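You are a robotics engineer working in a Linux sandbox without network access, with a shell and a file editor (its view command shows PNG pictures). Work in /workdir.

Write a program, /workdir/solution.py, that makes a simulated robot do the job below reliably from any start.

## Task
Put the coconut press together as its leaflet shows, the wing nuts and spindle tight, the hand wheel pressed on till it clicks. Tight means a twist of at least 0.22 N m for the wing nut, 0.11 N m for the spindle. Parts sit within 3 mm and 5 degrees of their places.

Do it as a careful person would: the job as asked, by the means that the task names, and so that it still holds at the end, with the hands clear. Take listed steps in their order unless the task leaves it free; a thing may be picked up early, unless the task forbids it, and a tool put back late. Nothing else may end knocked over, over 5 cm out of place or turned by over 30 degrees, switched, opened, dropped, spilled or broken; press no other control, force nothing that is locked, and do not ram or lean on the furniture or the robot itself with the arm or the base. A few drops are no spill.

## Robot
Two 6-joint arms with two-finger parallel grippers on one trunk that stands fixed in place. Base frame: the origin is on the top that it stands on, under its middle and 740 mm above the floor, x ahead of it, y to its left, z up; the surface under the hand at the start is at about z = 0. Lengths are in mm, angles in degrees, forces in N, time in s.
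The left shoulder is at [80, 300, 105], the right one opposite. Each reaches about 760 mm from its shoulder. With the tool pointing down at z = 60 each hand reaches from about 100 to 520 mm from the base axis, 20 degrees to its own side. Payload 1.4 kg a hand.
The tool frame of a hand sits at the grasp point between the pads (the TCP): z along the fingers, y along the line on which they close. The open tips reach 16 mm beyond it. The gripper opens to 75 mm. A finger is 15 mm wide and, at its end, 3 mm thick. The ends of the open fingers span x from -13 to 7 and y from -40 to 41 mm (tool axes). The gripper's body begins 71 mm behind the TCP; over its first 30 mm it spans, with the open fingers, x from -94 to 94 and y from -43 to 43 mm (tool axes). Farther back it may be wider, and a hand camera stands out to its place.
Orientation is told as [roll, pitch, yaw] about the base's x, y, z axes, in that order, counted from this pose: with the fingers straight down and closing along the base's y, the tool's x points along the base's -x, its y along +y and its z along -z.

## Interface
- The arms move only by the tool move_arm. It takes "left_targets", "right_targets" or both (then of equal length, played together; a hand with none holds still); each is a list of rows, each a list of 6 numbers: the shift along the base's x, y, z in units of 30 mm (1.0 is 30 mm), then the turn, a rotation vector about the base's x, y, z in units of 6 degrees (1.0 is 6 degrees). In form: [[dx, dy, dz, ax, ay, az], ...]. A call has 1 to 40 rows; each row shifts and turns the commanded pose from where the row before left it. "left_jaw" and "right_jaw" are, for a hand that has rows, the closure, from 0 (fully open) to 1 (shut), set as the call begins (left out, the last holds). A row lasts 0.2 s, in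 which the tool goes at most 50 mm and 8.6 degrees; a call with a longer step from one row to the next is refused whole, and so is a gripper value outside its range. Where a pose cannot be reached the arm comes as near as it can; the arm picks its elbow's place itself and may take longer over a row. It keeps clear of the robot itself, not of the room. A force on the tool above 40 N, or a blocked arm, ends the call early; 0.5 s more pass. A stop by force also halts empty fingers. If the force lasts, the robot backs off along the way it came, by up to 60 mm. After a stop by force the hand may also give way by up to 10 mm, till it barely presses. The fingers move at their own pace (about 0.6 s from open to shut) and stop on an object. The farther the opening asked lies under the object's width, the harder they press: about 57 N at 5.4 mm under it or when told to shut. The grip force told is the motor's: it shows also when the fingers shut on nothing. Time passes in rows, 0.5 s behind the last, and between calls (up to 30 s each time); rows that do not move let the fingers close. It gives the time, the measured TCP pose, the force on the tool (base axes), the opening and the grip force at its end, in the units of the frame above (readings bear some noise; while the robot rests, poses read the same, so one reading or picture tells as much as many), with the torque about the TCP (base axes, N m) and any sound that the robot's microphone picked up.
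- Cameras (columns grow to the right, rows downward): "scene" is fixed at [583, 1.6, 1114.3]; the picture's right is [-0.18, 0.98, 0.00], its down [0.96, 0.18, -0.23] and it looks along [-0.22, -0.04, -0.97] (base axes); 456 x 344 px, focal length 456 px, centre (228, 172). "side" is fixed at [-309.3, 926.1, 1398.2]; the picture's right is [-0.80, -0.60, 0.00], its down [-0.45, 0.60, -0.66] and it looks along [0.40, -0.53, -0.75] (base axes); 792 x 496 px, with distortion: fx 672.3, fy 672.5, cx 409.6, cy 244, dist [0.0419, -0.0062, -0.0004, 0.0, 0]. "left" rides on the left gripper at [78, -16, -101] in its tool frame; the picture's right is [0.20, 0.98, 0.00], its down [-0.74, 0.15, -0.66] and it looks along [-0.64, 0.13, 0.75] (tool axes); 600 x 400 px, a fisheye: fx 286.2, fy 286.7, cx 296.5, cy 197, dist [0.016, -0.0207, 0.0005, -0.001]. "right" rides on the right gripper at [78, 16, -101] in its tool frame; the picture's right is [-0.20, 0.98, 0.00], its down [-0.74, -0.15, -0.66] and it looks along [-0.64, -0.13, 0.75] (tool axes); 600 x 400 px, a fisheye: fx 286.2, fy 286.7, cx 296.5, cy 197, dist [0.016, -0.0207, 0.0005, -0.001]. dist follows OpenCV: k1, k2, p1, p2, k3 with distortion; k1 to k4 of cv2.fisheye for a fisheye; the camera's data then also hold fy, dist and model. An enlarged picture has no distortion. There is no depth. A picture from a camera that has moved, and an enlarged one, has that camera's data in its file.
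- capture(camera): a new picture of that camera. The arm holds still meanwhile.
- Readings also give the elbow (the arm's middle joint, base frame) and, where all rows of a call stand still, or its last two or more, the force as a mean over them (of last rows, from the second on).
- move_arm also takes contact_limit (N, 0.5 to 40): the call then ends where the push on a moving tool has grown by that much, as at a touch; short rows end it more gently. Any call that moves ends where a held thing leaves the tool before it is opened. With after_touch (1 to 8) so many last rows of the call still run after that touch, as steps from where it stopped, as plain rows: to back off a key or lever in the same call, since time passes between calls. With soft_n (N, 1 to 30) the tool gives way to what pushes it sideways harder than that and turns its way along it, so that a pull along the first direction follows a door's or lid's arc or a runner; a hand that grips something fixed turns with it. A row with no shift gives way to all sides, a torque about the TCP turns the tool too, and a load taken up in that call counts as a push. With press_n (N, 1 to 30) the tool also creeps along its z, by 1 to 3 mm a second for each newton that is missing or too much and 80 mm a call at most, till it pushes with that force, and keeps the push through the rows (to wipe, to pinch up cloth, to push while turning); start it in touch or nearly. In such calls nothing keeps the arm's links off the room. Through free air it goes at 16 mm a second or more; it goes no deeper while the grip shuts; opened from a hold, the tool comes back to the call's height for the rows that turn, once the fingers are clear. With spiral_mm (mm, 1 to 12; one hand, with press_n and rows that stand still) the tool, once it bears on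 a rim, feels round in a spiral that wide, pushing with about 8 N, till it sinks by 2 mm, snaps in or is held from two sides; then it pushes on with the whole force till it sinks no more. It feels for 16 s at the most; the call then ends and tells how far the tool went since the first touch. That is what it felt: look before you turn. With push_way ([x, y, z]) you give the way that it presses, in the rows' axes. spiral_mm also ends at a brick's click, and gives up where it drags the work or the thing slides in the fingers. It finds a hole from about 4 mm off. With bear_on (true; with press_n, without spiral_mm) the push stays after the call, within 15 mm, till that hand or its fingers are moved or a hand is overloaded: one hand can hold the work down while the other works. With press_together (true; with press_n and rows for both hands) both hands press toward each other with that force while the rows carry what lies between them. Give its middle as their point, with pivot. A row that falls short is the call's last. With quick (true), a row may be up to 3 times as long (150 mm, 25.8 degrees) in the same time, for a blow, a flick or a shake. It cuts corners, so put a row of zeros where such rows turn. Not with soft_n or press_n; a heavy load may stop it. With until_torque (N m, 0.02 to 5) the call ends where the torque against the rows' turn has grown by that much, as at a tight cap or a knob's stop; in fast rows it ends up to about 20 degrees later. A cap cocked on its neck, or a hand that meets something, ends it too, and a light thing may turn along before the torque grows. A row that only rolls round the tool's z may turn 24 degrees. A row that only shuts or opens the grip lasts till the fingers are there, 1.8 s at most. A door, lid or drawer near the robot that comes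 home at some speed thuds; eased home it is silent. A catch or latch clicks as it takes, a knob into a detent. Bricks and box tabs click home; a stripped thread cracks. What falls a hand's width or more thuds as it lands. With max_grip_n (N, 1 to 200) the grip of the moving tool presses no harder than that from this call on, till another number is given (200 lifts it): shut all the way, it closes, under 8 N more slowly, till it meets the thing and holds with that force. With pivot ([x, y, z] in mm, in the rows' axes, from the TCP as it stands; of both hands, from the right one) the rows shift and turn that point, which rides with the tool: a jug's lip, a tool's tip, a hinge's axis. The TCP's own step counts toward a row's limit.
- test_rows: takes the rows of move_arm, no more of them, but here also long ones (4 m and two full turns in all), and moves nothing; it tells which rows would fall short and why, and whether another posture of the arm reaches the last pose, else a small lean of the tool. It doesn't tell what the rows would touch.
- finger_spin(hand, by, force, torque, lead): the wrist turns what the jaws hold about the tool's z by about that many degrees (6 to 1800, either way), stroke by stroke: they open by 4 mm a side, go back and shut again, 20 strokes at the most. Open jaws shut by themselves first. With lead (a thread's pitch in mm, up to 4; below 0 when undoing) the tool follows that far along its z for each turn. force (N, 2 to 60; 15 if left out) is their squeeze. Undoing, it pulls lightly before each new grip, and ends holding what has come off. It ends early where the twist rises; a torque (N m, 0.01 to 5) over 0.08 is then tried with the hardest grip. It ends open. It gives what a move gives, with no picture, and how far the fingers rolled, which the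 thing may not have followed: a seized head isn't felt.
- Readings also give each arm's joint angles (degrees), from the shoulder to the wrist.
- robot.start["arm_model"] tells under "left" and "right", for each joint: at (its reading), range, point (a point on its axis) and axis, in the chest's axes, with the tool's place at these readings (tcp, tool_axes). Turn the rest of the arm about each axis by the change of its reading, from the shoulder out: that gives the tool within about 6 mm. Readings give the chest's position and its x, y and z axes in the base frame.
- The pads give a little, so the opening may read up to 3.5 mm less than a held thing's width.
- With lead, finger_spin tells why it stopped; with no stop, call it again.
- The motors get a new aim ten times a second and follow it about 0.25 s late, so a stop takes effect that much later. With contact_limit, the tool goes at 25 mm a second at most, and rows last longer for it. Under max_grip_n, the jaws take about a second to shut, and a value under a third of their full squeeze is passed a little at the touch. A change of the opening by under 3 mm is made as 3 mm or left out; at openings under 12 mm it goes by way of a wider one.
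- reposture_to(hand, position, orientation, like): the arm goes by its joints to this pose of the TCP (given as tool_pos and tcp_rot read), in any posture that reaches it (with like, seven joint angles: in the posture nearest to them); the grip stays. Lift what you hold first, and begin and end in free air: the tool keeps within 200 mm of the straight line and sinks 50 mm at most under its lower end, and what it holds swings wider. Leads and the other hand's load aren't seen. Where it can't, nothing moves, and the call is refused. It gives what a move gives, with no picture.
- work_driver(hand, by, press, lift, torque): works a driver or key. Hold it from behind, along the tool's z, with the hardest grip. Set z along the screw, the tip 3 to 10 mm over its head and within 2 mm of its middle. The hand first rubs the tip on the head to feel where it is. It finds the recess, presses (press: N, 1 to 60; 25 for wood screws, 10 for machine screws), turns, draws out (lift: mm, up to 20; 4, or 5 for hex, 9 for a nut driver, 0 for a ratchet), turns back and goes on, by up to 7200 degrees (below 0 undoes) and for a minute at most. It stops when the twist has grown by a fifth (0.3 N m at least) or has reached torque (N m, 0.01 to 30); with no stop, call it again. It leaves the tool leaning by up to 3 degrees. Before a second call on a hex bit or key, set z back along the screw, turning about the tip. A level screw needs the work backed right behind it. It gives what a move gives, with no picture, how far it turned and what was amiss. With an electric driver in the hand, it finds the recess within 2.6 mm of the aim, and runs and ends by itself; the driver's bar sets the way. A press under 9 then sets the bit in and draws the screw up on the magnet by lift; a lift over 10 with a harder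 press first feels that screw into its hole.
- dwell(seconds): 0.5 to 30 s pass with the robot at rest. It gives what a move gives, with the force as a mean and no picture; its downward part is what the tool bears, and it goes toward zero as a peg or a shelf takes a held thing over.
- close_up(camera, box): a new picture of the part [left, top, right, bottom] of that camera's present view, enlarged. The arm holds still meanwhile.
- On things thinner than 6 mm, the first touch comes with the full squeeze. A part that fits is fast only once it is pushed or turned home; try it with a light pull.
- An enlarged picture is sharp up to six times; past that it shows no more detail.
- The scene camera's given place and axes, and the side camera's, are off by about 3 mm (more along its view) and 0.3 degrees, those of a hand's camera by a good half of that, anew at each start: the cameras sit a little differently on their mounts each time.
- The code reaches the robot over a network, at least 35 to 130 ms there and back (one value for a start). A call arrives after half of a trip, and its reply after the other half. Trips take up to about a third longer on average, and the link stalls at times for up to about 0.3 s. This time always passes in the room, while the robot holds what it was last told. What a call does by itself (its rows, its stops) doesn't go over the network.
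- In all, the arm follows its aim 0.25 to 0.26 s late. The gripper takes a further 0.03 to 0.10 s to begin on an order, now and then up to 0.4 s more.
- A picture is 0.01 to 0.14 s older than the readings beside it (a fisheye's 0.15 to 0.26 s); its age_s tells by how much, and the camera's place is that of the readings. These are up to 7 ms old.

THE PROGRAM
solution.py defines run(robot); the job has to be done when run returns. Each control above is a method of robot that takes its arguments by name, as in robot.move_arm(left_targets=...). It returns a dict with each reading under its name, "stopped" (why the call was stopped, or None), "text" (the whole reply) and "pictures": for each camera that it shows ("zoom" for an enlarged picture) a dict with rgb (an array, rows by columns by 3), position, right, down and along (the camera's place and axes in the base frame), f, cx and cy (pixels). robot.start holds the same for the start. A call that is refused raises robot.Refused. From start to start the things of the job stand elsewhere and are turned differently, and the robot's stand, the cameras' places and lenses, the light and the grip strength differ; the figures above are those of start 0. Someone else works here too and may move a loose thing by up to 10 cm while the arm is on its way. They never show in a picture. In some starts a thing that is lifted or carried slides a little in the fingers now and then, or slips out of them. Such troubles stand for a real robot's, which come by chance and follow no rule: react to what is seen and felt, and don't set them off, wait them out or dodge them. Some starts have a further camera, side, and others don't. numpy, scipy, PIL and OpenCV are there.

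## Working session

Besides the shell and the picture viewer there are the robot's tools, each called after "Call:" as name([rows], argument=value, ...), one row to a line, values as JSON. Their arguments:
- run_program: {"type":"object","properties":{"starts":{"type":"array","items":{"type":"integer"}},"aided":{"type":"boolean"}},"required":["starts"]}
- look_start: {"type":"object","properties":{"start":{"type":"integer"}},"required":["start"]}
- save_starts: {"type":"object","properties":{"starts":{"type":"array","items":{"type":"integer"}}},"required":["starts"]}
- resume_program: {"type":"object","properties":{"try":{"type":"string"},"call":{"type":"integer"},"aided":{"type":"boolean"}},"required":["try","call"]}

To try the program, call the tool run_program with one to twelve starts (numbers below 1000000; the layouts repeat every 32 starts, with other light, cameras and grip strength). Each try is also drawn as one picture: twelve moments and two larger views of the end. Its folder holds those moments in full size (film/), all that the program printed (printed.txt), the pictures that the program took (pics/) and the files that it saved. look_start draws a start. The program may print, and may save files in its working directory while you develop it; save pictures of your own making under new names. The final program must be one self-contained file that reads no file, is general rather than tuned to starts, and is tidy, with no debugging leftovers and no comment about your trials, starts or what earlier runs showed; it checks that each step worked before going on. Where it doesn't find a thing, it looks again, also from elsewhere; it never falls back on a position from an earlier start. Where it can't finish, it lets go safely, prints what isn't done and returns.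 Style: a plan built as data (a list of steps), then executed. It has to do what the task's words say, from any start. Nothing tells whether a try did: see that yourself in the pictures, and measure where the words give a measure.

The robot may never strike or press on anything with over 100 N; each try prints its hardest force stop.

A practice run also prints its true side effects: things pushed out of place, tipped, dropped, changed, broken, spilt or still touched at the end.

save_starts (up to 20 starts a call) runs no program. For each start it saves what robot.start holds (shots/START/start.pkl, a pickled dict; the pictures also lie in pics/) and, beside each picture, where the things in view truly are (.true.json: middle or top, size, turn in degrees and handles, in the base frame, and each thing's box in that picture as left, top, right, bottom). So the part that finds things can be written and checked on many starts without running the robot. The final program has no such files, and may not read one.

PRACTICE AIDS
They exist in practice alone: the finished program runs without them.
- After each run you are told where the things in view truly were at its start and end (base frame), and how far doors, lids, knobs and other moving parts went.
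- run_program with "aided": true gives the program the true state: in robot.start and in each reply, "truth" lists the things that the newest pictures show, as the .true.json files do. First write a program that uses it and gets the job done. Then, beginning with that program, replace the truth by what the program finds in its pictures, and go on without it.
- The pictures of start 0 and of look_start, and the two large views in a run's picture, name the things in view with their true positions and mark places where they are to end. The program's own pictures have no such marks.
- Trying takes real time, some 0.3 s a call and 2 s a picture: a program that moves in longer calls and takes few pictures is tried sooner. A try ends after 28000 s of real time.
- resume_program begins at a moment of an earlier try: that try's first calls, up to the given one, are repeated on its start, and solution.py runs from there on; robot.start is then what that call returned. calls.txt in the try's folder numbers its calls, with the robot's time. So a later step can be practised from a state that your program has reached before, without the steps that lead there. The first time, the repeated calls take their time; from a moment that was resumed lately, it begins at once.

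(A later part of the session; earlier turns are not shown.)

```bash
cd /workdir; cat src/30_view.py src/40_belief.py src/45_hand.py
```

```text
# ---------------------------------------------------------------- pictures

class View:
    """One picture with its lens; pose is the camera's frame (right, down, along) as told."""

    def __init__(self, picture):
        self.f = np.array([picture["f"], picture.get("fy", picture["f"])])
        self.centre = np.array([picture["cx"], picture["cy"]]) - 0.5
        self.dist, self.fisheye = picture.get("dist"), picture.get("model") == "fisheye"
        u, _, v = np.linalg.svd(np.c_[picture["right"], picture["down"], picture["along"]])
        self.pose = frame(picture["position"], u @ v)
        self._develop(picture["rgb"].astype(np.float32))

    def _develop(self, rgb):
        self.rgb, self.size = rgb, np.array(rgb.shape[1::-1])
        level = np.log(rgb * np.float32(110 / max(np.percentile(rgb[::4, ::4], 75), 20)) + 22)
        grey = level.mean(2)
        tone = np.dstack([grey, 1.2 * (level[..., 0] - level[..., 2]), 1.6 * (level[..., 1] - grey)])
        self.tone = cv2.GaussianBlur(tone, (0, 0), 0.7)
        self._strength, self._halved = None, None

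    def halved(self, times=1):
        """The same view with half as many pixels each way."""
        if times <= 0 or self.size.min() < 80:
            return self
        if self._halved is None:
            small = self._halved = copy.copy(self)
            small.f, small.centre = self.f / 2, self.centre / 2
            small._develop(cv2.pyrDown(self.rgb))
        return self._halved.halved(times - 1)

    def colours(self):
        level = np.log(cv2.GaussianBlur(self.rgb, (0, 0), 0.6) + 8)
        red, green, blue = np.moveaxis(level, 2, 0)
        grey = level.mean(2)
        detail = cv2.blur(np.abs(grey - cv2.blur(grey, (5, 5))).clip(0, 0.12), (13, 13))
        return np.dstack([red - blue, green - (red + blue) / 2, grey, detail])

    def project(self, points):
        """Pixels of points that are given in the camera's frame."""
        xy, z, k = points[..., :2], points[..., 2:], self.dist
        if self.fisheye:
            r = np.linalg.norm(xy, axis=-1, keepdims=True) + 1e-9
            t = np.arctan2(r, z).clip(0, 1.45)
            uv = xy / r * t * (1 + t * t * (k[0] + t * t * (k[1] + t * t * (k[2] + t * t * k[3]))))
        else:
            uv = xy / np.maximum(z, 1e-3)
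            if k is not None:
                r2 = (uv ** 2).sum(-1, keepdims=True).clip(0, 2)
                uv = (uv * (1 + r2 * (k[0] + r2 * (k[1] + r2 * k[4])) + 2 * (uv @ [k[3], k[2]])[..., None])
                      + r2 * np.array([k[3], k[2]]))
        return uv * self.f + self.centre

    def shows(self, points, margin=3):
        uv = self.project(points)
        inside = ((uv > margin) & (uv < self.size - 1 - margin)).all(-1) & (points[..., 2] > 10)
        if self.fisheye:
            inside &= unit(points)[..., 2] > 0.5
        return inside

    def slopes(self, points):
        """How the pixels move with the points (n x 2 x 3)."""
        uv = self.project(points)
        return np.stack([(self.project(points + 0.01 * e) - uv) / 0.01 for e in (X, Y, Z)], -1)

    def sample(self, image, uv):
        shape = uv.shape[:-1]
        uv = uv.reshape(-1, 2).astype(np.float32)
        uv = np.vstack([uv, np.zeros((512 - len(uv) % 512, 2), np.float32)]).reshape(-1, 512, 2)
        out = cv2.remap(image, uv, None, cv2.INTER_LINEAR, borderMode=cv2.BORDER_REPLICATE)
        return out.reshape(-1, *image.shape[2:])[:np.prod(shape)].reshape(*shape, *image.shape[2:])

    def find_edges(self, uv, normals, reach):
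        """For each pixel, how far along its normal the likeliest edge lies, and how clear that is."""
        s = np.arange(-np.ceil(1.6 * reach + 2), np.ceil(1.6 * reach + 2) + 0.1, 0.5)
        along = normals[:, ::-1] * [1, -1]
        line = uv[:, None] + s[:, None] * normals[:, None]
        tone = sum(self.sample(self.tone, line + t * along[:, None]) for t in (-1.4, 0, 1.4)) / 3
        step = np.linalg.norm(tone[:, 2:] - tone[:, :-2], axis=2)
        s, mid = s[2:-2], step[:, 1:-1]
        peak = (mid >= step[:, :-2]) & (mid > step[:, 2:])
        merit = np.where(peak, mid / (mid + 0.12) * np.exp(-0.5 * (s / reach) ** 2), 0)
        k, rows = merit.argmax(1), np.arange(len(uv))
        a, b, c = step[rows, k], step[rows, k + 1], step[rows, k + 2]
        offset = s[k] + 0.25 * ((a - c) / np.minimum(a - 2 * b + c, -1e-6)).clip(-1, 1)
        return offset, np.where(peak[rows, k], ((b - 0.015) / 0.04).clip(0, 1), 0)

    def strength(self):
        """Edge strength above its surroundings, for eight directions of the normal, spread over a few pixels."""
        if self._strength is None:
            gx, gy = (cv2.Sobel(self.tone, cv2.CV_32F, *d) / 8 for d in ((1, 0), (0, 1)))
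            xx, xy, yy = (cv2.GaussianBlur((a * b).sum(2), (0, 0), 0.8) for a, b in ((gx, gx), (gx, gy), (gy, gy)))
            size = np.sqrt(xx + yy + 1e-12)
            clear, maps = ((size - 0.015) / (size + 0.05)).clip(0), []
            for a in np.arange(8) * np.pi / 4:
                m = clear * (((xx - yy) * float(np.cos(a)) + 2 * xy * float(np.sin(a))) / size ** 2).clip(0) ** 2
                m = cv2.GaussianBlur(m, (0, 0), 1.2)
                maps.append(m - 0.8 * cv2.blur(m, (25, 25)))
            self._strength = np.array(maps)
        return self._strength

    def score(self, uv, normals):
        """Mean edge strength under sets of pixels (... x n x 2) with the given normals (n x 2)."""
        way = np.round(np.arctan2(normals[..., 1], normals[..., 0]) * 8 / np.pi).astype(int) % 8
        u, v = np.moveaxis(np.round(uv).astype(int), -1, 0)
        inside = (u >= 0) & (u < self.size[0]) & (v >= 0) & (v < self.size[1])
        return (self.strength()[way, v * inside, u * inside] * inside).mean(-1)

    def edges_of(self, shape, pose, spacing):
        """The edges of a shape at pose that face the camera: points (camera frame), normals, edge numbers."""
        eye = inv(pose)[:3, 3]
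        points, ways, edge = shape.outline(eye)
        seen = apply(pose, points)
        step = self.project(seen + 0.1 * ways @ pose[:3, :3].T) - self.project(seen)
        run = np.cumsum(np.linalg.norm(step, axis=1).clip(0, 1) * 10 * shape.STEP / spacing)
        keep = np.flatnonzero((np.diff(np.floor(run), prepend=0) > 0) & self.shows(seen))
        keep = keep[~shape.hides(points[keep], eye)]
        return seen[keep], unit(step[keep])[:, ::-1] * [1, -1], edge[keep]

    def motion(self, points, pivot):
        """How pixels move when their points are nudged about the pivot (n x 2 x 6)."""
        slopes = self.slopes(points)
        return np.concatenate([slopes, np.radians(np.cross((points - pivot)[:, None], slopes))], 2)


class Screen:
    """What stands in a camera's way, in its frame: placed shapes and balls (x, y, z, radius)."""

    def __init__(self, shapes, balls):
        self.shapes, self.balls = [(shape, inv(pose)) for shape, pose in shapes], balls

    def hides(self, points):
        length = np.linalg.norm(points, axis=1, keepdims=True)
        centres, radii = self.balls[:, :3], self.balls[:, 3]
        along = ((points / length) @ centres.T).clip(0, length)
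        square = (centres ** 2).sum(1) - 2 * along * ((points / length) @ centres.T) + along ** 2
        hidden = (square < radii ** 2).any(1)
        for shape, back in self.shapes:
            hidden[~hidden] = shape.hides(apply(back, points[~hidden]), back[:3, 3])
        return hidden


class Fit:
    """Shapes that belong together, laid on the edges of a picture.

    pose is their frame in the camera's; spread is its covariance before the picture was seen.
    """
    MODEL_ERROR = 0.25

    def __init__(self, view, members, pose, screen):
        self.view, self.members, self.pose, self.screen = view, members, pose, screen
        self.count, self.match, self.H, self.pull = 0, 0.0, np.zeros((6, 6)), np.zeros(6)
        self.share = 0.0                            # how much of the first shape is in sight

    def visible(self, view, pose, spacing=3.0):
        placed = [(shape, pose @ offset) for shape, offset in self.members]
        found = []
        for k, (shape, where) in enumerate(placed):
            points, normals, edge = view.edges_of(shape, where, spacing)
            keep = ~Screen(placed[:k] + placed[k + 1:], np.zeros((0, 4))).hides(points)
            found.append((points[keep], normals[keep], edge[keep] + 1000 * k))
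        points, normals, edge = (np.concatenate(column) for column in zip(*found))
        keep = ~self.screen.hides(points)
        self.share = keep.sum() / max(len(keep), 1) * view.shows(apply(pose, self.members[0][0].corners), 0).mean()
        return points[keep], normals[keep], edge[keep]

    def rank(self, poses, shifts):
        """The poses, each under the shift that suits it best, from the best match to the worst."""
        size = self.members[0][0].radius * self.view.f[0] / np.linalg.norm(self.pose[:3, 3])
        view, found = self.view.halved(int(np.log2(max(size / 36, 1)))), []
        for pose in poses:
            points, normals, _ = self.visible(view, pose)
            if len(points) > 8:
                scores = view.score(view.project(points + shifts[:, None]), normals) / (1 + 15 / len(points))
                found.append((scores.max(), shifted(pose, shifts[scores.argmax()])))
        return [pose for _, pose in sorted(found, key=lambda entry: -entry[0])]

    def search(self, spread):
        """Try many poses at random, from coarse to fine."""
        values, vectors = np.linalg.eigh(spread)
        root, random = vectors * np.sqrt(values.clip(0)), np.random.default_rng(0)
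        points, normals, _ = self.visible(self.view, self.pose, 8)
        if len(points) < 5:
            return
        motion = np.einsum("ni,nij->nj", normals, self.view.motion(points, self.pose[:3, 3]))
        wobble, taken = np.sqrt(((motion @ root) ** 2).sum(1).mean()), np.zeros(6)
        extent = np.ptp(self.view.project(points), axis=0).max()
        share = 1.0
        while share * wobble > 1.2:
            view = self.view.halved(int(np.log2(max(min(share * wobble / 2.5, extent / 50), 1))))
            points, normals, _ = self.visible(view, self.pose)
            if len(points) < 5:
                return
            pick = random.permutation(len(points))[:260]
            points, normals = points[pick].astype(np.float32), normals[pick]
            tries = random.normal(size=(2400 if share == 1 else 1000, 6)) * 1.2 * share
            tries[0] = 0
            moves = np.einsum("nij,kj->kni", view.motion(points, self.pose[:3, 3]), tries @ root.T, optimize=True)
            scores = view.score(view.project(points) + moves, normals)
            scores = (scores + 0.01) * np.exp(-((tries + taken) ** 2).sum(1) / 120)
            step = tries[scores.argmax()]
            self.pose, taken, share = nudge(self.pose, root @ step), taken + step, share / 2.5

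    def refine(self, spread):
        """Least squares on the nearest edges; each edge may lie a little off the model."""
        view, prior, start = self.view, np.linalg.inv(spread + 1e-4 * np.eye(6)), self.pose
        for round_, reach in enumerate((3, 2.2, 1.6, 1.4)):
            if round_ % 2 == 0:
                points, normals, edge = self.visible(view, self.pose)
                if len(points) < 12:
                    return
                local, edge = apply(inv(self.pose), points), np.unique(edge, return_inverse=True)[1]
            points = apply(self.pose, local)
            offset, clear = view.find_edges(view.project(points), normals, reach)
            A = np.einsum("ni,nij->nj", normals, view.motion(points, self.pose[:3, 3]))
            weight = clear / (1 + (offset / reach) ** 2) ** 2
            play = self.MODEL_ERROR * view.f[0] / np.linalg.norm(self.pose[:3, 3]) + 0.15
            sums = np.zeros((edge.max() + 1, 8))
            np.add.at(sums, edge, weight[:, None] * np.c_[A, offset, np.ones(len(A))])
            shared = sums[:, :6].T / (sums[:, 7] + play ** -2)
            self.H = A.T @ (weight[:, None] * A) - shared @ sums[:, :6]
            self.pull = A.T @ (weight * offset) - shared @ sums[:, 6]
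            step = np.linalg.solve(self.H + prior, self.pull + prior @ between(self.pose, start))
            self.pose, self.pull = nudge(self.pose, step), self.pull - self.H @ step
        self.count = len(points)
        self.match = np.mean(clear * (np.abs(offset - A @ step) < 0.9 + play))

    def surprise(self, pose, spread):
        """The squared distance of the fit from an expected pose, in standard deviations."""
        pull = self.H @ between(pose, self.pose) + self.pull
        return pull @ np.linalg.solve(self.H + self.H @ spread @ self.H + 1e-3 * np.eye(6), pull)
# ---------------------------------------------------------------- what is known, and how well

class Trouble(Exception):
    """A step went wrong in a way that another try may mend."""


MISHAPS = (Trouble, ValueError, IndexError, RuntimeError, cv2.error)


class Belief:
    """A Kalman filter over named blocks of small corrections."""

    def __init__(self):
        self.x, self.P, self.at = np.zeros(0), np.zeros((0, 0)), {}

    def __getitem__(self, key):
        return self.x[self.at[key]]

    def restart(self, key, sigma, J=None):
        """Set a block to zero, uncertain by sigma (or by a covariance) on top of what J takes from the others."""
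        sigma = np.asarray(sigma, float)
        if key not in self.at:
            self.at[key] = slice(len(self.x), len(self.x) + len(sigma))
            self.x, self.P = np.pad(self.x, (0, len(sigma))), np.pad(self.P, (0, len(sigma)))
        at = self.at[key]
        J = np.zeros((len(sigma), len(self.x))) if J is None else np.pad(J, ((0, 0), (0, len(self.x) - J.shape[1])))
        cross = J @ self.P
        own = cross @ J.T + (np.diag(sigma ** 2) if sigma.ndim == 1 else sigma)
        self.x[at], self.P[at], self.P[:, at] = 0, cross, cross.T
        self.P[at, at] = own

    def loosen(self, key, sigma, keep=1.0):
        at = self.at[key]
        self.x[at] *= keep
        self.P[at] *= keep
        self.P[:, at] *= keep
        self.P[at, at] += np.diag(np.square(sigma))

    def slope(self, pose, keys):
        """The value of the function pose, and how it changes with the blocks named."""
        T, J = pose(), np.zeros((6, len(self.x)))
        for key in set(keys):
            for i in range(len(self.x))[self.at[key]]:
                self.x[i] += 1e-3
                J[:, i] = between(T, pose()) / 1e-3
                self.x[i] -= 1e-3
        return T, J

    def learn(self, pose, keys, found, H, pull, floor):
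        """Take in a fit: pose() was found at found, with information H and the remaining pull."""
        soften = np.linalg.inv(np.eye(6) + H @ floor)
        H, pull, before = soften @ H, soften @ pull, self.x.copy()
        for _ in range(3):
            T, J = self.slope(pose, keys)
            gain = self.P @ J.T @ np.linalg.inv(np.eye(6) + H @ J @ self.P @ J.T)
            self.x = before + gain @ (H @ (between(T, found) + J @ (self.x - before)) + pull)
        self.P = self.P - gain @ H @ J @ self.P
        self.P = (self.P + self.P.T) / 2


class Thing:
    """Something with a pose: in the room, or on a parent that carries it along."""

    def __init__(self, belief, name, kind=None):
        self.belief, self.name, self.kind = belief, name, kind
        self.shape = kind.shape if kind else None
        self.local = self.parent = None
        self.sure = False                           # whether a hand's camera has seen it where it is
        self.play = np.zeros(6)                     # how far it may shift unnoticed

    @property
    def known(self):
        return self.local is not None and getattr(self.parent, "known", True)

    @property
    def keys(self):
        return [self.name] + (self.parent.keys if self.parent else [])

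    def pose(self):
        if self.local is None:
            raise Trouble(f"the {self.name} is lost")
        T = nudge(self.local, self.belief[self.name])
        return self.parent.pose() @ T if self.parent else T

    def middle(self):
        return apply(self.pose(), self.shape.centre)

    def put(self, local, sigma, parent=None, play=(0,) * 6):
        self.local, self.parent, self.play = local, parent, np.array(play, float)
        self.belief.restart(self.name, sigma)
        return self

    def hang_on(self, parent, sigma, play):
        """Change the parent; the pose stays, and gets less sure by sigma."""
        above = parent.pose if parent else frame
        local, J = self.belief.slope(lambda: inv(above()) @ self.pose(), self.keys + (parent.keys if parent else []))
        self.local, self.parent, self.play = local, parent, np.array(play, float)
        self.belief.restart(self.name, sigma, J)

    def seen_from(self, other, stirred=False):
        """The pose in the other's frame and its covariance; if stirred, as if it had shifted by its play."""
        T, J = self.belief.slope(lambda: inv(other.pose()) @ self.pose(), self.keys + other.keys)
        own = J[:, self.belief.at[self.name]] * self.play * stirred
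        return T, J @ self.belief.P @ J.T + own @ own.T
# ---------------------------------------------------------------- the robot's bulk, as balls (x, y, z, radius)

FINGER = np.array([(14.5, -8, 6.5, 3), (4, -14, 7, 4), (-2, -19, 7, 5), (-22, -32, 8, 8.5), (-40, -48, 9, 15),
                   (-50, -94, 9, 20), (-63, -96, 9, 24)])          # z, x from, x to, thickness


def finger_balls():
    """The finger on the +y side of shut jaws."""
    balls = []
    for z in (14.5, 11.5, 8, 4, 0, -5, -11, -18, -26, -35, -46, -60):
        low, high, thick = (np.interp(-z, -FINGER[:, 0], FINGER[:, k]) for k in (1, 2, 3))
        r = thick / 2
        count = int(np.ceil((high - low - thick) / max(thick, 4))) + 1
        balls += [(x, r, z, r) for x in np.linspace(low + r, high - r, count)]
    return np.array(balls)


def row_of_balls(a, b, radius, count):
    return np.c_[np.linspace(a, b, count), np.full(count, radius)]


FINGER_BALLS = finger_balls()
PALM_BALLS = np.vstack([np.c_[box((-82, -56, -30, -4), (-33, -11, 11, 33), (-84,)), np.full(16, 16)],
                        row_of_balls((-44, 0, -110), (-44, 0, -166), 32, 3), [(-82, 0, -110, 16)]])
WRIST_BALLS = np.array([(-40, 0, -5, 38), (-72, 0, 0, 38), (-45, 0, -45, 34), (0, 0, -74, 42)])


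def placed(T, balls):
    """Balls carried by a frame, or by each of several."""
    centres = balls[:, :3] @ np.swapaxes(T[..., :3, :3], -1, -2) + T[..., None, :3, 3]
    return np.concatenate([centres, np.broadcast_to(balls[:, 3:], centres.shape[:-1] + (1,))], -1)


def hand_balls(gap):
    finger = FINGER_BALLS + [0, gap / 2, 0, 0]
    return np.vstack([finger, finger * [1, -1, 1, 1], PALM_BALLS])


def make_fingers():
    """The edges of the open fingers that the hand's camera sees."""
    outer = ((8.2, 39.0, 12), (6.4, 42.5, -2), (9.3, 46.1, -24), (9.2, 54.5, -44))
    inner = ((-7, 37.5, 12), (-18.6, 37.5, -2), (-31.6, 37.5, -22), (-44, 37.5, -40))
    lines = [[(x, side * y, z) for x, y, z in line] for side in (-1, 1) for line in (outer, inner)]
    return Shape([], [box((-94, 6), (-43, 43), (-100, -71))], lines)
```

```bash
cd /workdir; cat src/60_world.py
```

```text
# ---------------------------------------------------------------- the things on the table, and looking at them

CELL = 4.0
AREA = np.stack(np.meshgrid(np.arange(-80, 800, CELL), np.arange(-800, 760, CELL), indexing="ij"), -1)
ARM_FOOT = Shape([(0, 0, [(0, 0, 0), (55, 0, 0), (55, 55, 0), (51, 85, 0), (51, 135, 0), (0, 150, 0)])],
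                 [np.vstack([box((-34, 34), (-101, 101), (0, 46)), box((-24, 24), (-91, 91), (55,))])])
MAST = turned((0, 0, 0), (50, 0, 0), (50, 90, 0), (32, 100, 0), (32, 900, 0), (0, 900, 0))


def distance_from(place):
    """How far each cell of the table lies from a place."""
    return np.linalg.norm(AREA - place[:2], axis=2)


class Survey:
    """A whole picture, read for where on the table each colour lies."""

    def __init__(self, view, eye, shapes, balls):
        self.view, self.eye, self.back = view, eye, inv(eye)
        self.open = np.ones(view.size[::-1], np.uint8)
        self._pixels, self._maps = {}, {}
        centres = apply(self.back, balls[:, :3])
        for centre, radius in zip(centres, balls[:, 3]):
            if np.linalg.norm(centre) > 1.6 * radius:
                across = unit(np.cross(centre, X))
                self.cover(centre + circle(radius + 1, 0, 10)[:, :2] @ [across, unit(np.cross(centre, across))])
        for shape, pose in shapes:
            self.cover_shape(shape, pose)
        self.colours = view.colours()
        uv, inside = self.pixels(0)
        top = view.sample(self.colours, uv[inside & (view.sample(self.open, uv) > 0)][::5])
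        self.top, self.bare = np.zeros((2, *AREA.shape[:2]), np.uint8)
        if len(top) > 100:
            self.colours[..., :3] -= np.median(top[(top[:, 0] < np.percentile(top[:, 0], 12) + 0.1), :3], axis=0)
            labels, _ = ndimage.label(ndimage.binary_opening(self.map("table", 0) > 0.6, iterations=3))
            self.bare[:] = (labels > 0) & (np.bincount(labels.ravel())[labels] > 400)
            cells = np.argwhere(self.bare)
            if len(cells):
                cv2.fillConvexPoly(self.top, cv2.convexHull(cells[:, ::-1].astype(np.int32)), 1)

    def cover(self, points):
        points = points[unit(points)[:, 2] > 0.2]
        if len(points) > 2:
            outline = self.view.project(points).clip(-4000, 4000).round().astype(np.int32)
            cv2.fillConvexPoly(self.open, cv2.convexHull(outline), 0)
            self._maps.clear()

    def cover_shape(self, shape, pose):
        for piece in shape.pieces:
            self.cover(apply(self.back @ pose, piece))

    def pixels(self, z):
        if z not in self._pixels:
            points = apply(self.back, np.dstack([AREA, np.full(AREA.shape[:2], z)])).astype(np.float32)
            self._pixels[z] = self.view.project(points).astype(np.float32), self.view.shows(points, 1)
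        return self._pixels[z]

    def map(self, colour, z):
        """For each cell at height z, how much it shows the colour (None: whether it is in sight)."""
        if (colour, z) not in self._maps:
            share = self.open.astype(np.float32)
            if colour:
                middle, spread = COLOURS[colour]
                like = np.exp(-(((self.colours - middle) / spread) ** 4).sum(2))
                share *= np.maximum(like, 0.8 * (colour in GLOSSY) * (self.view.rgb.min(2) > 225))
            uv, inside = self.pixels(z)
            self._maps[colour, z] = cv2.remap(share, uv, None, cv2.INTER_LINEAR) * inside
        return self._maps[colour, z]

    def mean(self, colour, points):
        """For each cell as the origin, the mean of the colour's map at the points."""
        total, (rows, columns) = np.zeros(AREA.shape[:2], np.float32), AREA.shape[:2]
        for i, j, k in np.round(points / [CELL, CELL, 8]).astype(int):
            total[max(-i, 0):rows - max(i, 0), max(-j, 0):columns - max(j, 0)] += \
                self.map(colour, 8.0 * k)[max(i, 0):rows - max(-i, 0), max(j, 0):columns - max(-j, 0)]
        return total / len(points)

    def likely(self, kind, rest, count, within):
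        """The places where the colours suit a part best: (score, x, y, yaw)."""
        period, best, yaws = kind.period(rest), 0, 0
        for yaw in np.arange(0, period, np.clip(900 / kind.shape.radius, 5, 22.5)) if period > 60 else [0]:
            T, score = flat(0, 0, yaw), self.top * within
            for colour, points in kind.marks(rest):
                points = apply(T, points)
                if colour == "table":
                    score = score * ((self.mean(colour, points) + 0.12) / (self.mean(None, points) + 0.2)) ** 2
                else:
                    score = score * self.mean(colour, points) / (0.6 * self.mean(None, points) + 0.4)
            best, yaws = np.maximum(best, score), np.where(score > best, yaw, yaws)
        best, found = cv2.GaussianBlur(best, (0, 0), 0.8), []
        for _ in range(count):
            at = np.unravel_index(best.argmax(), best.shape)
            found.append((best[at], *AREA[at], yaws[at]))
            best[distance_from(AREA[at]) < max(0.6 * kind.shape.radius, 25)] = 0
        return found


class World:
    FLOOR = np.diag(np.square([0.12, 0.12, 0.2, 0.06, 0.06, 0.06]))

    def __init__(self, robot):
        self.robot, self.belief = robot, Belief()
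        self.arms = [Arm(robot, name, self.belief) for name in ("left", "right")]
        self.arms[0].other, self.arms[1].other = self.arms[::-1]
        self.fixed = [Thing(self.belief, name).put(View(picture).pose, [3.5, 3.5, 5, 0.35, 0.35, 0.35])
                      for name, picture in robot.start["pictures"].items() if name in ("scene", "side")]
        self.lenses = {name: View(picture) for name, picture in robot.start["pictures"].items()}
        self.things = {name: Thing(self.belief, name, KINDS[name.split()[-1]]) for name in
                       ("stand", "leaflet", "pan", "crossbar", "piston", "sieve", "bag", "cylinder", "block",
                        "beaker", "wheel", "first nut", "second nut", "spindle")}
        self.fixtures = [(ARM_FOOT, flat(*arm.base[:2])) for arm in self.arms] + [(MAST, flat(0, 0))]
        self.top, self.bare, self.warm = np.zeros((3, *AREA.shape[:2]), np.uint8)
        self.hope = np.ones(AREA.shape[:2])         # where a missing thing may be
        self.odd = np.zeros(AREA.shape[:2], bool)   # where something unknown was seen
        self.vain = collections.defaultdict(list)   # where each camera has looked for each thing in vain
        self.clutter, self.ghosts = [], {}
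        self.met = {name: set() for name in self.lenses}

    def __getitem__(self, name):
        return self.things[name]

    def shapes(self, but=()):
        return self.fixtures + [(thing.shape, thing.pose()) for thing in self.things.values()
                                if thing.known and thing not in but]

    def obstacles(self, but=()):
        """The shapes, and also the clutter and the last places of lost things."""
        return self.shapes(but) + self.clutter + [ghost for thing, ghost in self.ghosts.items() if not thing.known]

    def screen(self, camera, but):
        back = inv(camera.pose())
        balls = placed(back, np.vstack([arm.bulk() for arm in self.arms]))
        balls = balls[np.linalg.norm(balls[:, :3], axis=1) > 1.5 * balls[:, 3]]
        balls[:, 3] = 1.2 * balls[:, 3] + 1
        return Screen([(shape, back @ pose) for shape, pose in self.shapes(but)], balls)

    def picture(self, camera, points=None):
        """A new picture: the whole view, or a close-up of the points. None if they are out of view."""
        if points is None:
            return View(self.robot.capture(camera=camera.name)["pictures"][camera.name])
        lens, points = self.lenses[camera.name], apply(inv(camera.pose()), points)
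        points = points[lens.shows(points, 0)]
        if len(points) < 2:
            return None
        uv = lens.project(points)
        shape = np.ones(2) if lens.fisheye else lens.size / lens.size.min()
        least = max(120 * lens.f[0] / np.linalg.norm(points.mean(0)), lens.size.min() / 6)
        half = np.minimum(max(least, *(1.15 * np.ptp(uv, axis=0) / shape)) * shape, lens.size) / 2
        if lens.fisheye and half[0] > 150:
            return self.picture(camera)
        middle = ((uv.min(0) + uv.max(0)) / 2).clip(half, lens.size - half)
        corners = np.r_[middle - half, middle + half].round().astype(int).tolist()
        return View(self.robot.close_up(camera=camera.name, box=corners)["pictures"]["zoom"])

    def fit(self, view, camera, thing, company=(), stirred=False):
        pose, spread = thing.seen_from(camera, stirred)
        members = [(other.shape, inv(thing.pose()) @ other.pose()) for other in (thing, *company)]
        fit = Fit(view, members, pose, self.screen(camera, (thing, *company)))
        fit.search(spread)
        fit.refine(spread)
        return fit

    def learn(self, camera, thing, fit, loose=1.0):
        self.belief.learn(lambda: inv(camera.pose()) @ thing.pose(), thing.keys + camera.keys,
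                          fit.pose, fit.H, fit.pull, self.FLOOR * loose ** 2)

    def survey(self, camera, view=None):
        return Survey(view or self.picture(camera), camera.pose(), self.shapes(),
                      np.vstack([arm.bulk() for arm in self.arms]))

    def stand_up(self, thing, rest, x, y, yaw, sigma):
        """Take a thing to lie on the table there."""
        turns_ = np.array([1, 1, 0, 0, 0, min(1.5, 50 / thing.shape.radius) * (thing.kind.period(rest) > 0)])
        thing.put(flat(x, y, yaw) @ rest, sigma * turns_ + [0, 0, 0.2, 0.05, 0.05, 0], play=4 * turns_)

    def examine(self, camera, kind, rest, x, y, yaw):
        """Look closely at a place where a part may lie; gives the best fit and its place, or None."""
        back, period, large = inv(camera.pose()), kind.period(rest), kind.shape.radius > 100
        corners = np.vstack([apply(flat(x, y, yaw + turn) @ rest, 1.1 * kind.shape.corners)
                             for turn in ((0, 180) if large else (0, 90, 180, 270))])
        view = self.picture(camera, corners if kind.doubt < 100 else None)
        if view is None:
            return None
        angles = np.add.outer(np.arange(0, period, 90), np.arange(-12, 13, 3)) if large else np.arange(0, period or 1, 7.5)
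        poses = [back @ flat(x, y, yaw + angle) @ rest for angle in angles.ravel()]
        steps = np.linspace(-kind.doubt, kind.doubt, max(15 if period else 25, int(kind.doubt / 2.5)))
        rough, found = Fit(view, [(kind.shape, frame())], poses[0], self.screen(camera, ())), []
        probe = Thing(self.belief, "probe", kind)
        for pose in rough.rank(poses, box(steps, steps, (0,)) @ back[:3, :3].T):
            T = camera.pose() @ pose @ inv(rest)
            if len(found) < 3 and all(abs(wrap(yaw_of(T) - place[3], period)) > 20 for _, place in found):
                place = (rest, T[0, 3], T[1, 3], yaw_of(T))
                self.stand_up(probe, *place, 2.5)
                found.append((self.fit(view, camera, probe), place))
        fit, place = max(found, key=lambda entry: entry[0].match * entry[0].count / (entry[0].count + 40), default=(0, 0))
        trace("examine", camera.name, [k for k in KINDS if KINDS[k] is kind][0], fit and fit.match, fit and fit.share, fit and fit.count, place and place[1:], fit=fit or None)
        return (fit, place) if fit and fit.match > 0.55 and fit.share > (0.4 if large else 0.6) else None

    def adopt(self, camera, thing, fit, place):
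        self.stand_up(thing, *place, 25)
        self.learn(camera, thing, fit)
        self.met[camera.name].add(thing)
        thing.sure = False

    def find(self, camera, things):
        """Search the camera's whole view for things whose place is not known."""
        survey, fixed = self.survey(camera), camera in self.fixed
        near = distance_from(camera.pose()[:2, 3]) < (2000 if fixed else 330)
        for thing in things:
            trust = near * 0.7 ** sum(distance_from(at) < 25 for at in self.vain[camera, thing])
            places = sorted(((score, k, *place) for k, rest in enumerate(thing.kind.rests)
                             for score, *place in survey.likely(thing.kind, rest, 3, trust)), reverse=True)
            places = [place for place in places if place[0] > max(0.17, 0.6 * places[0][0])]
            found = [(score, self.examine(camera, thing.kind, thing.kind.rests[k], *at)) for score, k, *at in places]
            merit, best = max(((score * best[0].match ** 2, best) for score, best in found if best),
                              key=lambda entry: entry[0], default=(0, None))
            trace("find", camera.name, thing.name, merit, [place[0] for place in places])
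            if merit > 0.17:
                self.adopt(camera, thing, *best)
                survey.cover_shape(thing.shape, thing.pose())
            elif fixed:
                self.vain[camera, thing] += [place[2:4] for place in places]
        seen, plain = near * survey.map(None, 0), near * survey.map("table", 0)
        self.hope = np.minimum(self.hope, 1 - 0.93 * plain) if fixed else self.hope * (1 - 0.7 * seen - 0.25 * plain)
        self.odd |= ndimage.binary_opening(seen - plain > 0.6) & ndimage.binary_fill_holes(survey.bare)
        self.bare |= survey.bare * near
        if fixed:
            self.top |= survey.top
            if self["stand"].known:
                self.warm |= sum(survey.map(colour, 16.0) for colour in ("wood", "brass", "red")) > 0.4

    def note_clutter(self):
        """Take large wooden or painted things that are not of the job as mounds in the way."""
        for thing in self.things.values():
            if thing.known and thing.parent is None and thing.name != "leaflet":
                outside = thing.shape.distance(apply(inv(thing.pose()), np.insert(AREA, 2, 8, 2).reshape(-1, 3)))
                self.warm &= outside.reshape(self.warm.shape) > 16
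        warm = ndimage.binary_closing(self.warm, iterations=3) & (self.bare == 0) & (self.top > 0)
        labels, count = ndimage.label(ndimage.binary_opening(warm, iterations=3))
        self.clutter = []
        for k in range(1, count + 1):
            depth = ndimage.distance_transform_edt(ndimage.binary_fill_holes(labels == k)) * CELL
            if (depth > 0).sum() > 700 and depth.max() > 30:
                tiers = [(AREA[depth > inset], z) for inset, z in ((0, 0), (0, 30), (20, 90))]
                hull = [(x, y, z) for cells, z in tiers for x, y in cells[ConvexHull(cells).vertices]]
                self.clutter.append((Shape([], [hull]), frame()))
                trace("clutter", np.min(hull, 0), np.max(hull, 0))

    def lose(self, thing):
        """Forget a thing's place; it is likeliest to be near there."""
        at = thing.middle()
        for camera in self.fixed:
            self.vain[camera, thing] = [at] * 2
        self.hope = np.maximum(self.hope, 0.05 + np.exp(-(distance_from(at) / 130) ** 2))
        self.ghosts.pop(thing, None)
        if thing.sure and thing.parent is None:
            self.ghosts[thing] = (thing.shape, thing.pose())
        trace("lose", thing.name, at)
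        thing.local = thing.parent = None

    def confirm(self, camera, thing):
        """Check that a thing lies on the table as thought: true, false, or None if it cannot be told.

        If it does not, it gets the place near by where it is seen, or is lost.
        """
        match = self.look_at(camera, thing)
        if match is None:
            return None
        if match < 0.8:
            T, local, thing.local = thing.pose(), thing.local, None
            at = apply(T, thing.shape.centre * Z)[:2]
            found = [self.examine(camera, thing.kind, rest, *at, yaw_of(T)) for rest in thing.kind.rests]
            best, thing.local = max(filter(None, found), key=lambda entry: entry[0].match, default=None), local
            if best and best[0].match > match + 0.1:
                self.adopt(camera, thing, *best)
                return False
            if not match:
                self.lose(thing)
                for other in (camera, *self.fixed):
                    if not thing.known:
                        self.find(other, [thing])
                if not thing.known and thing.name == "stand":
                    thing.local = local
                return False
        thing.sure = True
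        return True

    def recognise(self, view, camera, thing, loose=1.0):
        """Measure a thing in a picture; gives how well it matches, zero if it is not there, None if it is hidden."""
        fit, (pose, spread) = self.fit(view, camera, thing), thing.seen_from(camera)
        if fit.count < 25:
            return None
        stirred = thing.play.any() and (fit.match < 0.85 or fit.surprise(pose, spread + self.FLOOR) > 25)
        if stirred:
            other = self.fit(view, camera, thing, stirred=True)
            fit = other if other.count >= 25 and other.match > fit.match - 0.02 else fit
        surprise = fit.surprise(pose, spread + self.FLOOR * loose ** 2)
        trace("look", camera.name, thing.name, fit.match, fit.count, between(pose, fit.pose), surprise, fit=fit)
        if fit.match < 0.5:
            return 0.0 if fit.share > 0.3 else None
        if stirred and surprise > 25:
            if fit.match < 0.62 or fit.count < 60:              # too little to go by for a jump
                return fit.match if fit.count >= 60 else None
            self.belief.loosen(thing.name, thing.play)
        self.learn(camera, thing, fit, loose)
        return fit.match

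    def look(self, camera, things, points):
        """Measure things in one close-up of the points; gives for each what recognise gives."""
        view = self.picture(camera, points)
        return [view and self.recognise(view, camera, thing) for thing in things]

    def look_at(self, camera, thing, others=()):
        """Measure a thing close up, after the others in the same picture."""
        return self.look(camera, [*others, thing], apply(thing.pose(), thing.shape.corners))[-1]

    def read_sign(self, camera, thing):
        """See which way a part's sign points, and take that as its turn; false if the sign is not seen."""
        sign = thing.kind.sign
        view = self.picture(camera, apply(thing.pose(), circle(np.abs(sign.corners).max(), 0, 12)))
        if not (view and self.recognise(view, camera, thing)):
            return False
        pose = thing.seen_from(camera)[0]
        fit = Fit(view, [(sign, frame())], pose, self.screen(camera, ()))
        for fit.pose in fit.rank(pose @ turns(3), box(*[(-1.5, 0, 1.5)] * 2, (0,)) @ pose[:3, :3].T)[:1]:
            fit.refine(np.eye(6))
        turn = yaw_of(inv(pose) @ fit.pose)
        trace("sign", camera.name, fit.match, fit.share, fit.count, turn, fit=fit)
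        if fit.match < 0.6 or fit.share < 0.5:
            return False
        if abs(turn) > 5:
            thing.local = thing.local @ flat(0, 0, turn)
            self.belief.loosen(thing.name, [0.3, 0.3, 0, 0, 0, 2])
            self.recognise(view, camera, thing)
        return True

    def in_view(self, camera):
        """The things in a camera's view, apart from those in a hand, from the largest in it to the smallest."""
        lens, back, sizes = self.lenses[camera.name], inv(camera.pose()), []
        for thing in self.things.values():
            if thing.known and thing.name != "leaflet" and not isinstance(thing.parent, Arm):
                points = apply(back @ thing.pose(), thing.shape.corners)
                shown = lens.shows(points, 20).mean()
                sizes.append((shown * thing.shape.radius / np.linalg.norm(points.mean(0)), thing.name))
        return [self[name] for size, name in sorted(sizes, reverse=True) if size > 0.055]

    def orient(self, arm):
        """Learn where the hand truly is from all that its camera sees, and check on that; true if it worked."""
        view, things, doubted = self.picture(arm.camera), self.in_view(arm.camera), []
        if things and not arm.calibrated:
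            fit = self.fit(view, arm.camera, things[0], things[1:7])
            trace("orient", arm.name, fit.match, fit.count, between(things[0].seen_from(arm.camera)[0], fit.pose), fit=fit)
            if fit.match < 0.45 or fit.count < 100:
                return False
            self.learn(arm.camera, things[0], fit, 10)
        for rank, thing in enumerate(things):
            if rank < 4 or thing.parent is None:
                fit = self.fit(view, arm.camera, thing)
                trace("around", arm.name, thing.name, fit.match, fit.share, fit.count, between(thing.seen_from(arm.camera)[0], fit.pose), fit=fit)
                if fit.match > 0.55 and fit.count > 30:
                    self.learn(arm.camera, thing, fit, 2)
                if thing.parent is None and fit.share > 0.7 and (fit.match < 0.5 or not thing.sure):
                    doubted.append(thing)
        for thing in doubted if arm.calibrated else ():
            self.confirm(arm.camera, thing)
        return bool(things)

    def check_mount(self, arm):
        """Learn how the camera sits on the hand from the edges of the open fingers."""
        fingers = Thing(self.belief, arm.name + " fingers", Kind(make_fingers(), {})).put(frame(), [0.01] * 6, arm)
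        pose, spread = fingers.seen_from(arm.camera)
        fit = Fit(self.picture(arm.camera), [(fingers.shape, frame())], pose, Screen([], np.zeros((0, 4))))
        fit.search(spread)
        fit.refine(spread)
        trace("mount", arm.name, fit.match, fit.count, between(pose, fit.pose), fit=fit)
        if fit.match > 0.5:
            self.learn(arm.camera, fingers, fit, 3)
```

```bash
cd /workdir; cat src/70_plan.py src/80_moves.py
```

```text
# ---------------------------------------------------------------- keeping clear, and choosing grips

class Room:
    """What one arm has to keep clear of, but for some things; extra shapes count as well.

    alone: take the other arm to be parked.
    """
    OWN = 10                                # the robot keeps its hands at least this far from the arms' feet

    def __init__(self, world, arm, but=(), extra=(), alone=False):
        self.arm = arm
        shapes = world.obstacles((*but, arm.held)) + list(extra)
        self.shapes = [(shape, inv(pose), apply(pose, shape.centre)) for shape, pose in shapes]
        other = arm.other
        self.other = other.balls(PARKED[other.name], other.gap) if alone else other.bulk()
        self.other = self.other[self.other[:, 3] > 9]
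        reach = np.vstack([AREA[world.top > 0], [(0, -410)]] + [apply(pose, shape.corners)[:, :2]
                                                                for shape, pose in world.shapes()])
        self.far, self.right = max(reach[:, 0].max(), 600) + 10, reach[:, 1].min() - 80

    def apart(self, points):
        """How far points lie from the things and the room's walls."""
        gaps, square = np.minimum(self.far - points[:, 0], points[:, 1] - self.right), (points ** 2).sum(1)
        for shape, back, centre in self.shapes:
            near = np.flatnonzero(square - 2 * points @ centre + centre @ centre < (shape.radius + shape.NEAR) ** 2)
            margin = self.OWN * (shape is ARM_FOOT)
            gaps[near] = np.minimum(gaps[near], shape.distance(apply(back, points[near])) - margin)
        return gaps

    def gaps(self, balls):
        points = balls[..., :3].reshape(-1, 3)
        gaps = np.minimum(points[:, 2], self.apart(points))
        near = np.flatnonzero(((points > self.other[:, :3].min(0) - 130)
                               & (points < self.other[:, :3].max(0) + 130)).all(1))
        for *centre, radius in self.other:
            gaps[near] = np.minimum(gaps[near], np.linalg.norm(points[near] - centre, axis=1) - radius - 15)
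        return gaps.reshape(balls.shape[:-1]) - balls[..., 3]

    def spare(self, q, gap):
        """The arm's clearance for close work, in multiples of what each part of it needs."""
        balls = self.arm.balls(q, gap)[..., :-2, :]
        return (self.gaps(balls) / np.interp(balls[..., 3], (2, 8, 20, 46), (1.6, 4, 7, 12))).min(-1)

    def clearance(self, q):
        """The clearance in mm of the arm and its load."""
        arm = self.arm
        balls = arm.balls(q, arm.gap)[..., :-2, :]
        if arm.held:
            skin = apply(inv(arm.pose()) @ arm.held.pose(), arm.held.shape.skin)
            balls = np.concatenate([balls, placed(chain(q, arm.base)[0], np.c_[skin, np.full(len(skin), 3)])], -2)
        return self.gaps(balls).min(-1)

    def passable(self, a, b, ends, margin):
        """Is the straight way between two sets of joint angles free? Near the route's ends less room will do."""
        q = np.linspace(a, b, int(travel(a, b) / 14) + 2)
        need = np.min([np.minimum(margin, clear - 3 + 0.15 * travel(q, end)) for end, clear in ends], axis=0)
        return (self.clearance(q) > need).all()

    def route(self, goal, margin=20):
        """True joint angles that lead from where the arm is to goal."""
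        arm, random = self.arm, np.random.default_rng(0)
        start = arm.joints()
        ends = [(q, self.clearance(q)) for q in (start, goal)]
        if self.passable(start, goal, ends, margin):
            return [goal]
        for count, spread in ((60, 0.6), (160, 1.0), (300, 1.8)):
            share = random.uniform(-0.3, 1.3, (count, 1)).clip(0, 1)
            vias = start + share * (goal - start) + spread * random.normal(size=(count, 6)) * [8, 12, 14, 14, 10, 18]
            vias += spread * random.uniform(size=(count, 1)) * [0, -35, 0, 8, 0, 0]
            vias = vias.clip(LOW + arm.bias + 5, HIGH + arm.bias - 5)
            nodes = np.vstack([start, goal, vias[(self.clearance(vias) > margin) & (arm.ease(vias) > 0)]])
            lean = chain(nodes, arm.base)[0][:, 2, :3]
            cost = travel(nodes[:, None], nodes) + 40 + 300 * np.linalg.norm(lean[:, None] - lean, axis=2)
            free = set()
            for _ in range(6 * count):
                length, before = dijkstra(cost, indices=1, return_predecessors=True)
                if np.isinf(length[0]):
                    break
                legs = [(0, before[0])]
                while legs[-1][1] != 1:
                    legs.append((legs[-1][1], before[legs[-1][1]]))
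                for i, j in legs:
                    if (i, j) not in free and not self.passable(nodes[i], nodes[j], ends, margin):
                        cost[i, j] = cost[j, i] = 0
                        break
                    free.add((i, j))
                else:
                    return [nodes[j] for _, j in legs]
        if margin > 8:
            return self.route(goal, margin / 2)
        raise Trouble("no free way for the arm")

    def merits(self, tools, gaps, lifts):
        """How good tool poses are to work at, coming straight from above; above zero they will do."""
        q = joints_for(shifted(tools[..., None, :, :], np.outer(lifts, Z)), self.arm.base)
        merit = np.minimum((self.arm.ease(q).min(-1) - 2.5) / 14, 1)
        for T in self.arm.barred:
            merit[np.linalg.norm((tools - T) * [1, 1, 1, 0.015], axis=(-2, -1)) < 0.3] = -1
        ease = merit.copy()
        for k, gap in itertools.product(range(len(lifts)), np.unique(gaps)):
            left = (merit > 0) & (gaps == gap)
            if left.any():
                merit[left] = np.minimum(merit[left], (self.spare(q[left][:, k], gap) - 1) / 1.5)
        return np.where(merit > 0, merit + 0.3 * ease, -1)


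def travel(a, b):
    """About how far the hand goes between two sets of joint angles, in mm."""
    return np.linalg.norm((a - b) * [7, 6, 5, 3.5, 3, 2], axis=-1)


PAD = np.array([-1.0, 0, 9])                # the point between the pads that a part is held at


def jaw_frames(sites, tilts, floor=None, about=None, back=0.0):
    """Tool frames in a part's frame, with the jaws leaning about their closing line.

    sites: (x, y, direction of closing); floor: the height that the fingertips reach down to;
    about: instead of that, the height of the pads' middle; back: how far the hand stays back from there.
    """
    frames = []
    for (x, y, yaw), tilt in itertools.product(sites, tilts):
        R = rot(Z * (yaw - 90)) @ rot(-Y * tilt) @ DOWN
        z = about or floor + 7 * np.cos(np.radians(tilt)) + 7.5 * abs(np.sin(np.radians(tilt)))
        frames.append(frame([x, y, z] - R @ (PAD + back * Z), R))
    return frames


class Grips:
    """Ways to take a part with a squeeze of force.

    Each family is (cost, the part's width there, the room left on each side of it, frames).
    A cost of 1 marks those that only serve to move the part to a better place on the table.
    """

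    def __init__(self, force, *families):
        self.force, self.frames = force, np.array([T for *_, frames in families for T in frames])
        costs, self.widths, play = np.array([figures for *figures, frames in families for _ in frames]).T
        self.openings, self.firm = np.minimum(self.widths + 2 * play, OPENING), costs < 1
        self.costs = costs + np.abs(np.degrees(np.arctan2(self.frames[:, 2, 0], -self.frames[:, 2, 2]))) / 200


def alike(kind):
    """The turns about its z that leave a part as it is."""
    return turns(360 / kind.fold if kind.fold else 15)


def on_wall(radius, angles):
    return [(radius * np.cos(np.radians(a)), radius * np.sin(np.radians(a)), a + flip)
            for a in angles for flip in (0, 180)]


def across(*directions):
    return [(0, 0, direction) for direction in directions]


TILTS, LYING = range(-40, 61, 10), [*range(-142, -37, 15), *range(38, 143, 15)]
GRIPS = {
    "beaker": Grips(12, (0, 52, 9, jaw_frames(across(90), TILTS, 23))),
    "pan": Grips(45, (0, 3, 7, jaw_frames(on_wall(64.5, range(-65, 246, 10)), range(-20, 41, 10), 7.5))),
    "sieve": Grips(30, (0, 16, 11, jaw_frames(across(90), TILTS, 8.5))),
    "bag": Grips(20, (0, 23, 11, jaw_frames(across(90), TILTS, 54.5))),
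    "cylinder": Grips(45, (0, 3, 8, jaw_frames(on_wall(46.3, [0]), TILTS, 73))),
    "piston": Grips(40, (0, 24, 11, jaw_frames(across(90), TILTS, 29.5))),
    "crossbar": Grips(55, (0, 31.7, 9, jaw_frames(across(90), TILTS, 3)),
                      (0.2, 28.5, 9, jaw_frames(across(*range(-75, 76, 15)), TILTS, 14.3))),
    "nut": Grips(40, (0, 20.7, 9, jaw_frames(across(90), TILTS, 3.5)),
                 (0.2, 20.7, 9, jaw_frames(across(75, 105), TILTS, 3.5)),
                 (0.5, 20.7, 10, jaw_frames(across(60, 120), TILTS, 3.5)),
                 (1, 43.6, 8, jaw_frames(across(0), range(-50, 61, 5), about=19))),
    "spindle": Grips(50, (0, 27.6, 10, jaw_frames(across(90), [*range(-140, -29, 10), *range(30, 141, 5)], about=57)),
                     (0.5, 27.6, 5, jaw_frames(across(90), LYING, about=57)),
                     *((0.7, 13.4, 5, jaw_frames(across(90), LYING, about=z, back=4 - z / 10)) for z in (9, 20, 32))),
    "wheel": Grips(55, (0, 48.5, 9, jaw_frames(across(30), range(-40, 81, 10), about=19.5)),
                   (0.5, 54.6, 8, jaw_frames(across(0), range(-40, 81, 10), about=19.5))),
}


def grips_of(thing):
    return GRIPS[thing.name.split()[-1]]
# ---------------------------------------------------------------- getting about, and finding things

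class Scout:
    """Moves the arms through free air, and keeps the picture of the table up to date."""
    PARKINGS = ((45, 0), (0, 40), (70, 15), (20, -12))         # turns of the left and the right arm

    def __init__(self, robot):
        self.world, self.random = World(robot), np.random.default_rng(1)
        self.arms = self.world.arms

    def drive(self, arm, joints, last=None, **options):
        """Go round all that is in the way to true joint angles; last is the reading to end at."""
        route = Room(self.world, arm).route(joints, 20 if arm.calibrated else 40)
        path = [q - arm.bias for q in route]
        arm.glide(path if last is None else path[:-1] + [last], **options)

    def go(self, arm, goal, **options):
        self.drive(arm, joints_for(goal, arm.base), arm.readings_for(goal), **options)

    def go_over(self, arm, tool, lift):
        """Bring the open hand that far over a tool frame, or as far as the arm reaches."""
        self.go(arm, shifted(tool, min(lift, arm.headroom(tool)) * Z), gap=arm.opening)

    def rise(self, arm, least):
        """Go straight up by least, and farther until the hand is clear, as far as the arm reaches."""
        lifts = np.arange(5, arm.headroom(arm.pose()) + 1, 5)
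        if len(lifts):
            tools = shifted(arm.pose(), np.outer(lifts, Z))
            clear = Room(self.world, arm).clearance(joints_for(tools, arm.base))
            enough = (lifts >= least) & (clear > min(12, clear.max() - 2))
            arm.glide(arm.line(tools[enough.argmax() if enough.any() else -1]), pace=12)

    def park(self, arm, turn=None):
        turn = self.PARKINGS[0][self.arms.index(arm)] if turn is None else turn
        rest = REST + turn * np.eye(6)[0]
        if travel(arm.q + arm.bias, rest) > 60:
            self.drive(arm, rest, pace=46)

    def clear_for(self, arm):
        self.park(arm.other)

    def viewpoint(self, arm, target, distance, steep):
        """True joint angles from which the hand's camera sees the target past its fingers; None if there are none."""
        camera, room, count = inv(arm.pose()) @ arm.camera.pose(), Room(self.world, arm, alone=True), 3000
        turn, pitch, side = self.random.uniform((-180, -80, -35), (180, 30, 35), (count, 3)).T
        R = spin(2, turn) @ spin(1, pitch) @ spin(0, side) @ DOWN
        sight = R @ unit(camera[:3, 2] - 0.25 * camera[:3, 1])
        eyes = target - distance * self.random.uniform(0.8, 1.3, (count, 1)) * sight
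        q = joints_for(frame(eyes - R @ camera[:3, 3], R), arm.base)
        merit = -steep * sight[:, 2] - travel(q, arm.q) / 5000
        left = np.flatnonzero((arm.ease(q) > 8) & (sight[:, 2] < -0.4) & (np.abs(q[:, 0]) < 110))
        left = left[np.argsort(-merit[left])][:200]
        for k in left[room.clearance(q[left]) > (30 if arm.calibrated else 55)] if len(left) else ():
            if not any(shape.hides(apply(back, [target - 60 * sight[k]]), apply(back, eyes[k]))[0]
                       for shape, back, _ in room.shapes):
                return q[k]
        return None

    def face(self, target, distance, steep=1.0, arms=None):
        """Turn the camera of the nearest hand that can on a point; gives that arm, or None."""
        for arm in arms or sorted(self.arms, key=lambda arm: np.linalg.norm(arm.base - target)):
            q = self.viewpoint(arm, target, distance, steep) if arms or arm.calibrated else None
            if q is not None:
                self.clear_for(arm)
                self.drive(arm, q, gap=OPENING)
                return arm
        return None

    def calibrate(self, arm):
        """Learn the arm's errors from views of the things near it."""
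        world, views = self.world, 0
        places = sorted((thing.pose()[:3, 3] for thing in world.things.values() if thing.known),
                        key=lambda p: np.linalg.norm(p - arm.base - [300, 0, -100]))
        for target in [(world["stand"].pose()[:3, 3] + places[0]) / 2, *places[:5]]:
            if views < 2 and self.face(target, 330, arms=[arm]) and world.orient(arm):
                arm.calibrated, views = True, views + 1
                trace("calibrated", arm.name, arm.bias)
        if not arm.calibrated:
            raise Trouble(f"the {arm.name} hand's camera recognises nothing")

    def missing(self):
        return [thing for thing in self.world.things.values() if not thing.known]

    def sweep(self):
        """Search the fixed cameras' views for what is missing, with the arms parked this way and that."""
        world = self.world
        for turns_ in self.PARKINGS:
            for arm, turn in zip(self.arms, turns_):
                self.park(arm, turn)
            for camera in world.fixed:
                world.find(camera, self.missing())
                for thing in world.things.values():
                    if thing.known and thing not in world.met[camera.name] and world.look_at(camera, thing):
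                        world.met[camera.name].add(thing)
            if not self.missing():
                break
        world.note_clutter()

    def explore(self):
        """Search with a hand's camera where a missing thing is likeliest to be; false if all has been searched."""
        world = self.world
        within = np.min([distance_from(arm.base) for arm in self.arms], axis=0) < 720
        free = Room(world, self.arms[0]).apart(np.insert(AREA, 2, 5, 2).reshape(-1, 3)).reshape(within.shape) > 5
        hope = ndimage.gaussian_filter(world.hope * (1 + 6 * world.odd) * (world.top & ~world.warm) * within * free, 10)
        if hope.max() < 0.02:
            return False
        target = AREA[np.unravel_index(hope.argmax(), hope.shape)]
        world.hope[distance_from(target) < 70] *= 0.3
        arm = self.face(np.r_[target, 0], 310)
        trace("explore", target, hope.max(), arm and arm.name, [thing.name for thing in self.missing()])
        if arm:
            world.orient(arm)
            world.find(arm.camera, self.missing())
        return True

    def sights(self, point):
        """Hands' cameras that are turned on a point, each time from a new side."""
        for steep in (1.0, 0.0, -0.3):
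            arm = self.face(point, 250, steep)
            if arm:
                self.world.orient(arm)
                yield arm.camera

    def recheck(self, thing):
        """Look at a thing from new sides; forget its place if it is not there."""
        world, loose = self.world, thing.parent is None
        thing.sure = False
        for camera in self.sights(thing.middle()):
            if loose and (not thing.known or thing.sure or world.confirm(camera, thing) is not None):
                return
            if not loose and (world.look_at(camera, thing) or 0) > 0.65:
                return
        world.lose(thing)

    def check_turn(self, thing):
        """Make sure which way a part with a sign points."""
        cameras = itertools.chain(self.world.fixed, self.sights(thing.middle()))
        if thing.kind.sign and not any(self.world.read_sign(camera, thing) for camera in cameras):
            raise Trouble(f"it cannot be seen which way the {thing.name} points")

    def take_stock(self, looks=10):
        """See each loose thing with a hand's camera, and search for those that are missing."""
        for _ in range(looks):
            unsure = [thing for thing in self.world.things.values()
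                      if thing.known and thing.parent is None and not thing.sure and thing.name != "leaflet"]
            if unsure:
                self.recheck(unsure[-1])
            elif not (self.missing() and self.explore()):
                break
        self.world.note_clutter()

    def search(self):
        """Search the whole table anew."""
        self.world.hope = np.maximum(self.world.hope, 0.3)
        self.sweep()
        self.take_stock(20)

    def begin(self):
        """Find the things, and learn the errors of cameras and arms."""
        world = self.world
        for arm in self.arms:
            world.check_mount(arm)
        world.find(world.fixed[0], [world["stand"], world["leaflet"]])
        self.sweep()
        if not world["stand"].known:
            raise Trouble("the stand is not to be found")
        for arm in self.arms:
            self.calibrate(arm)
        self.take_stock(16)
```

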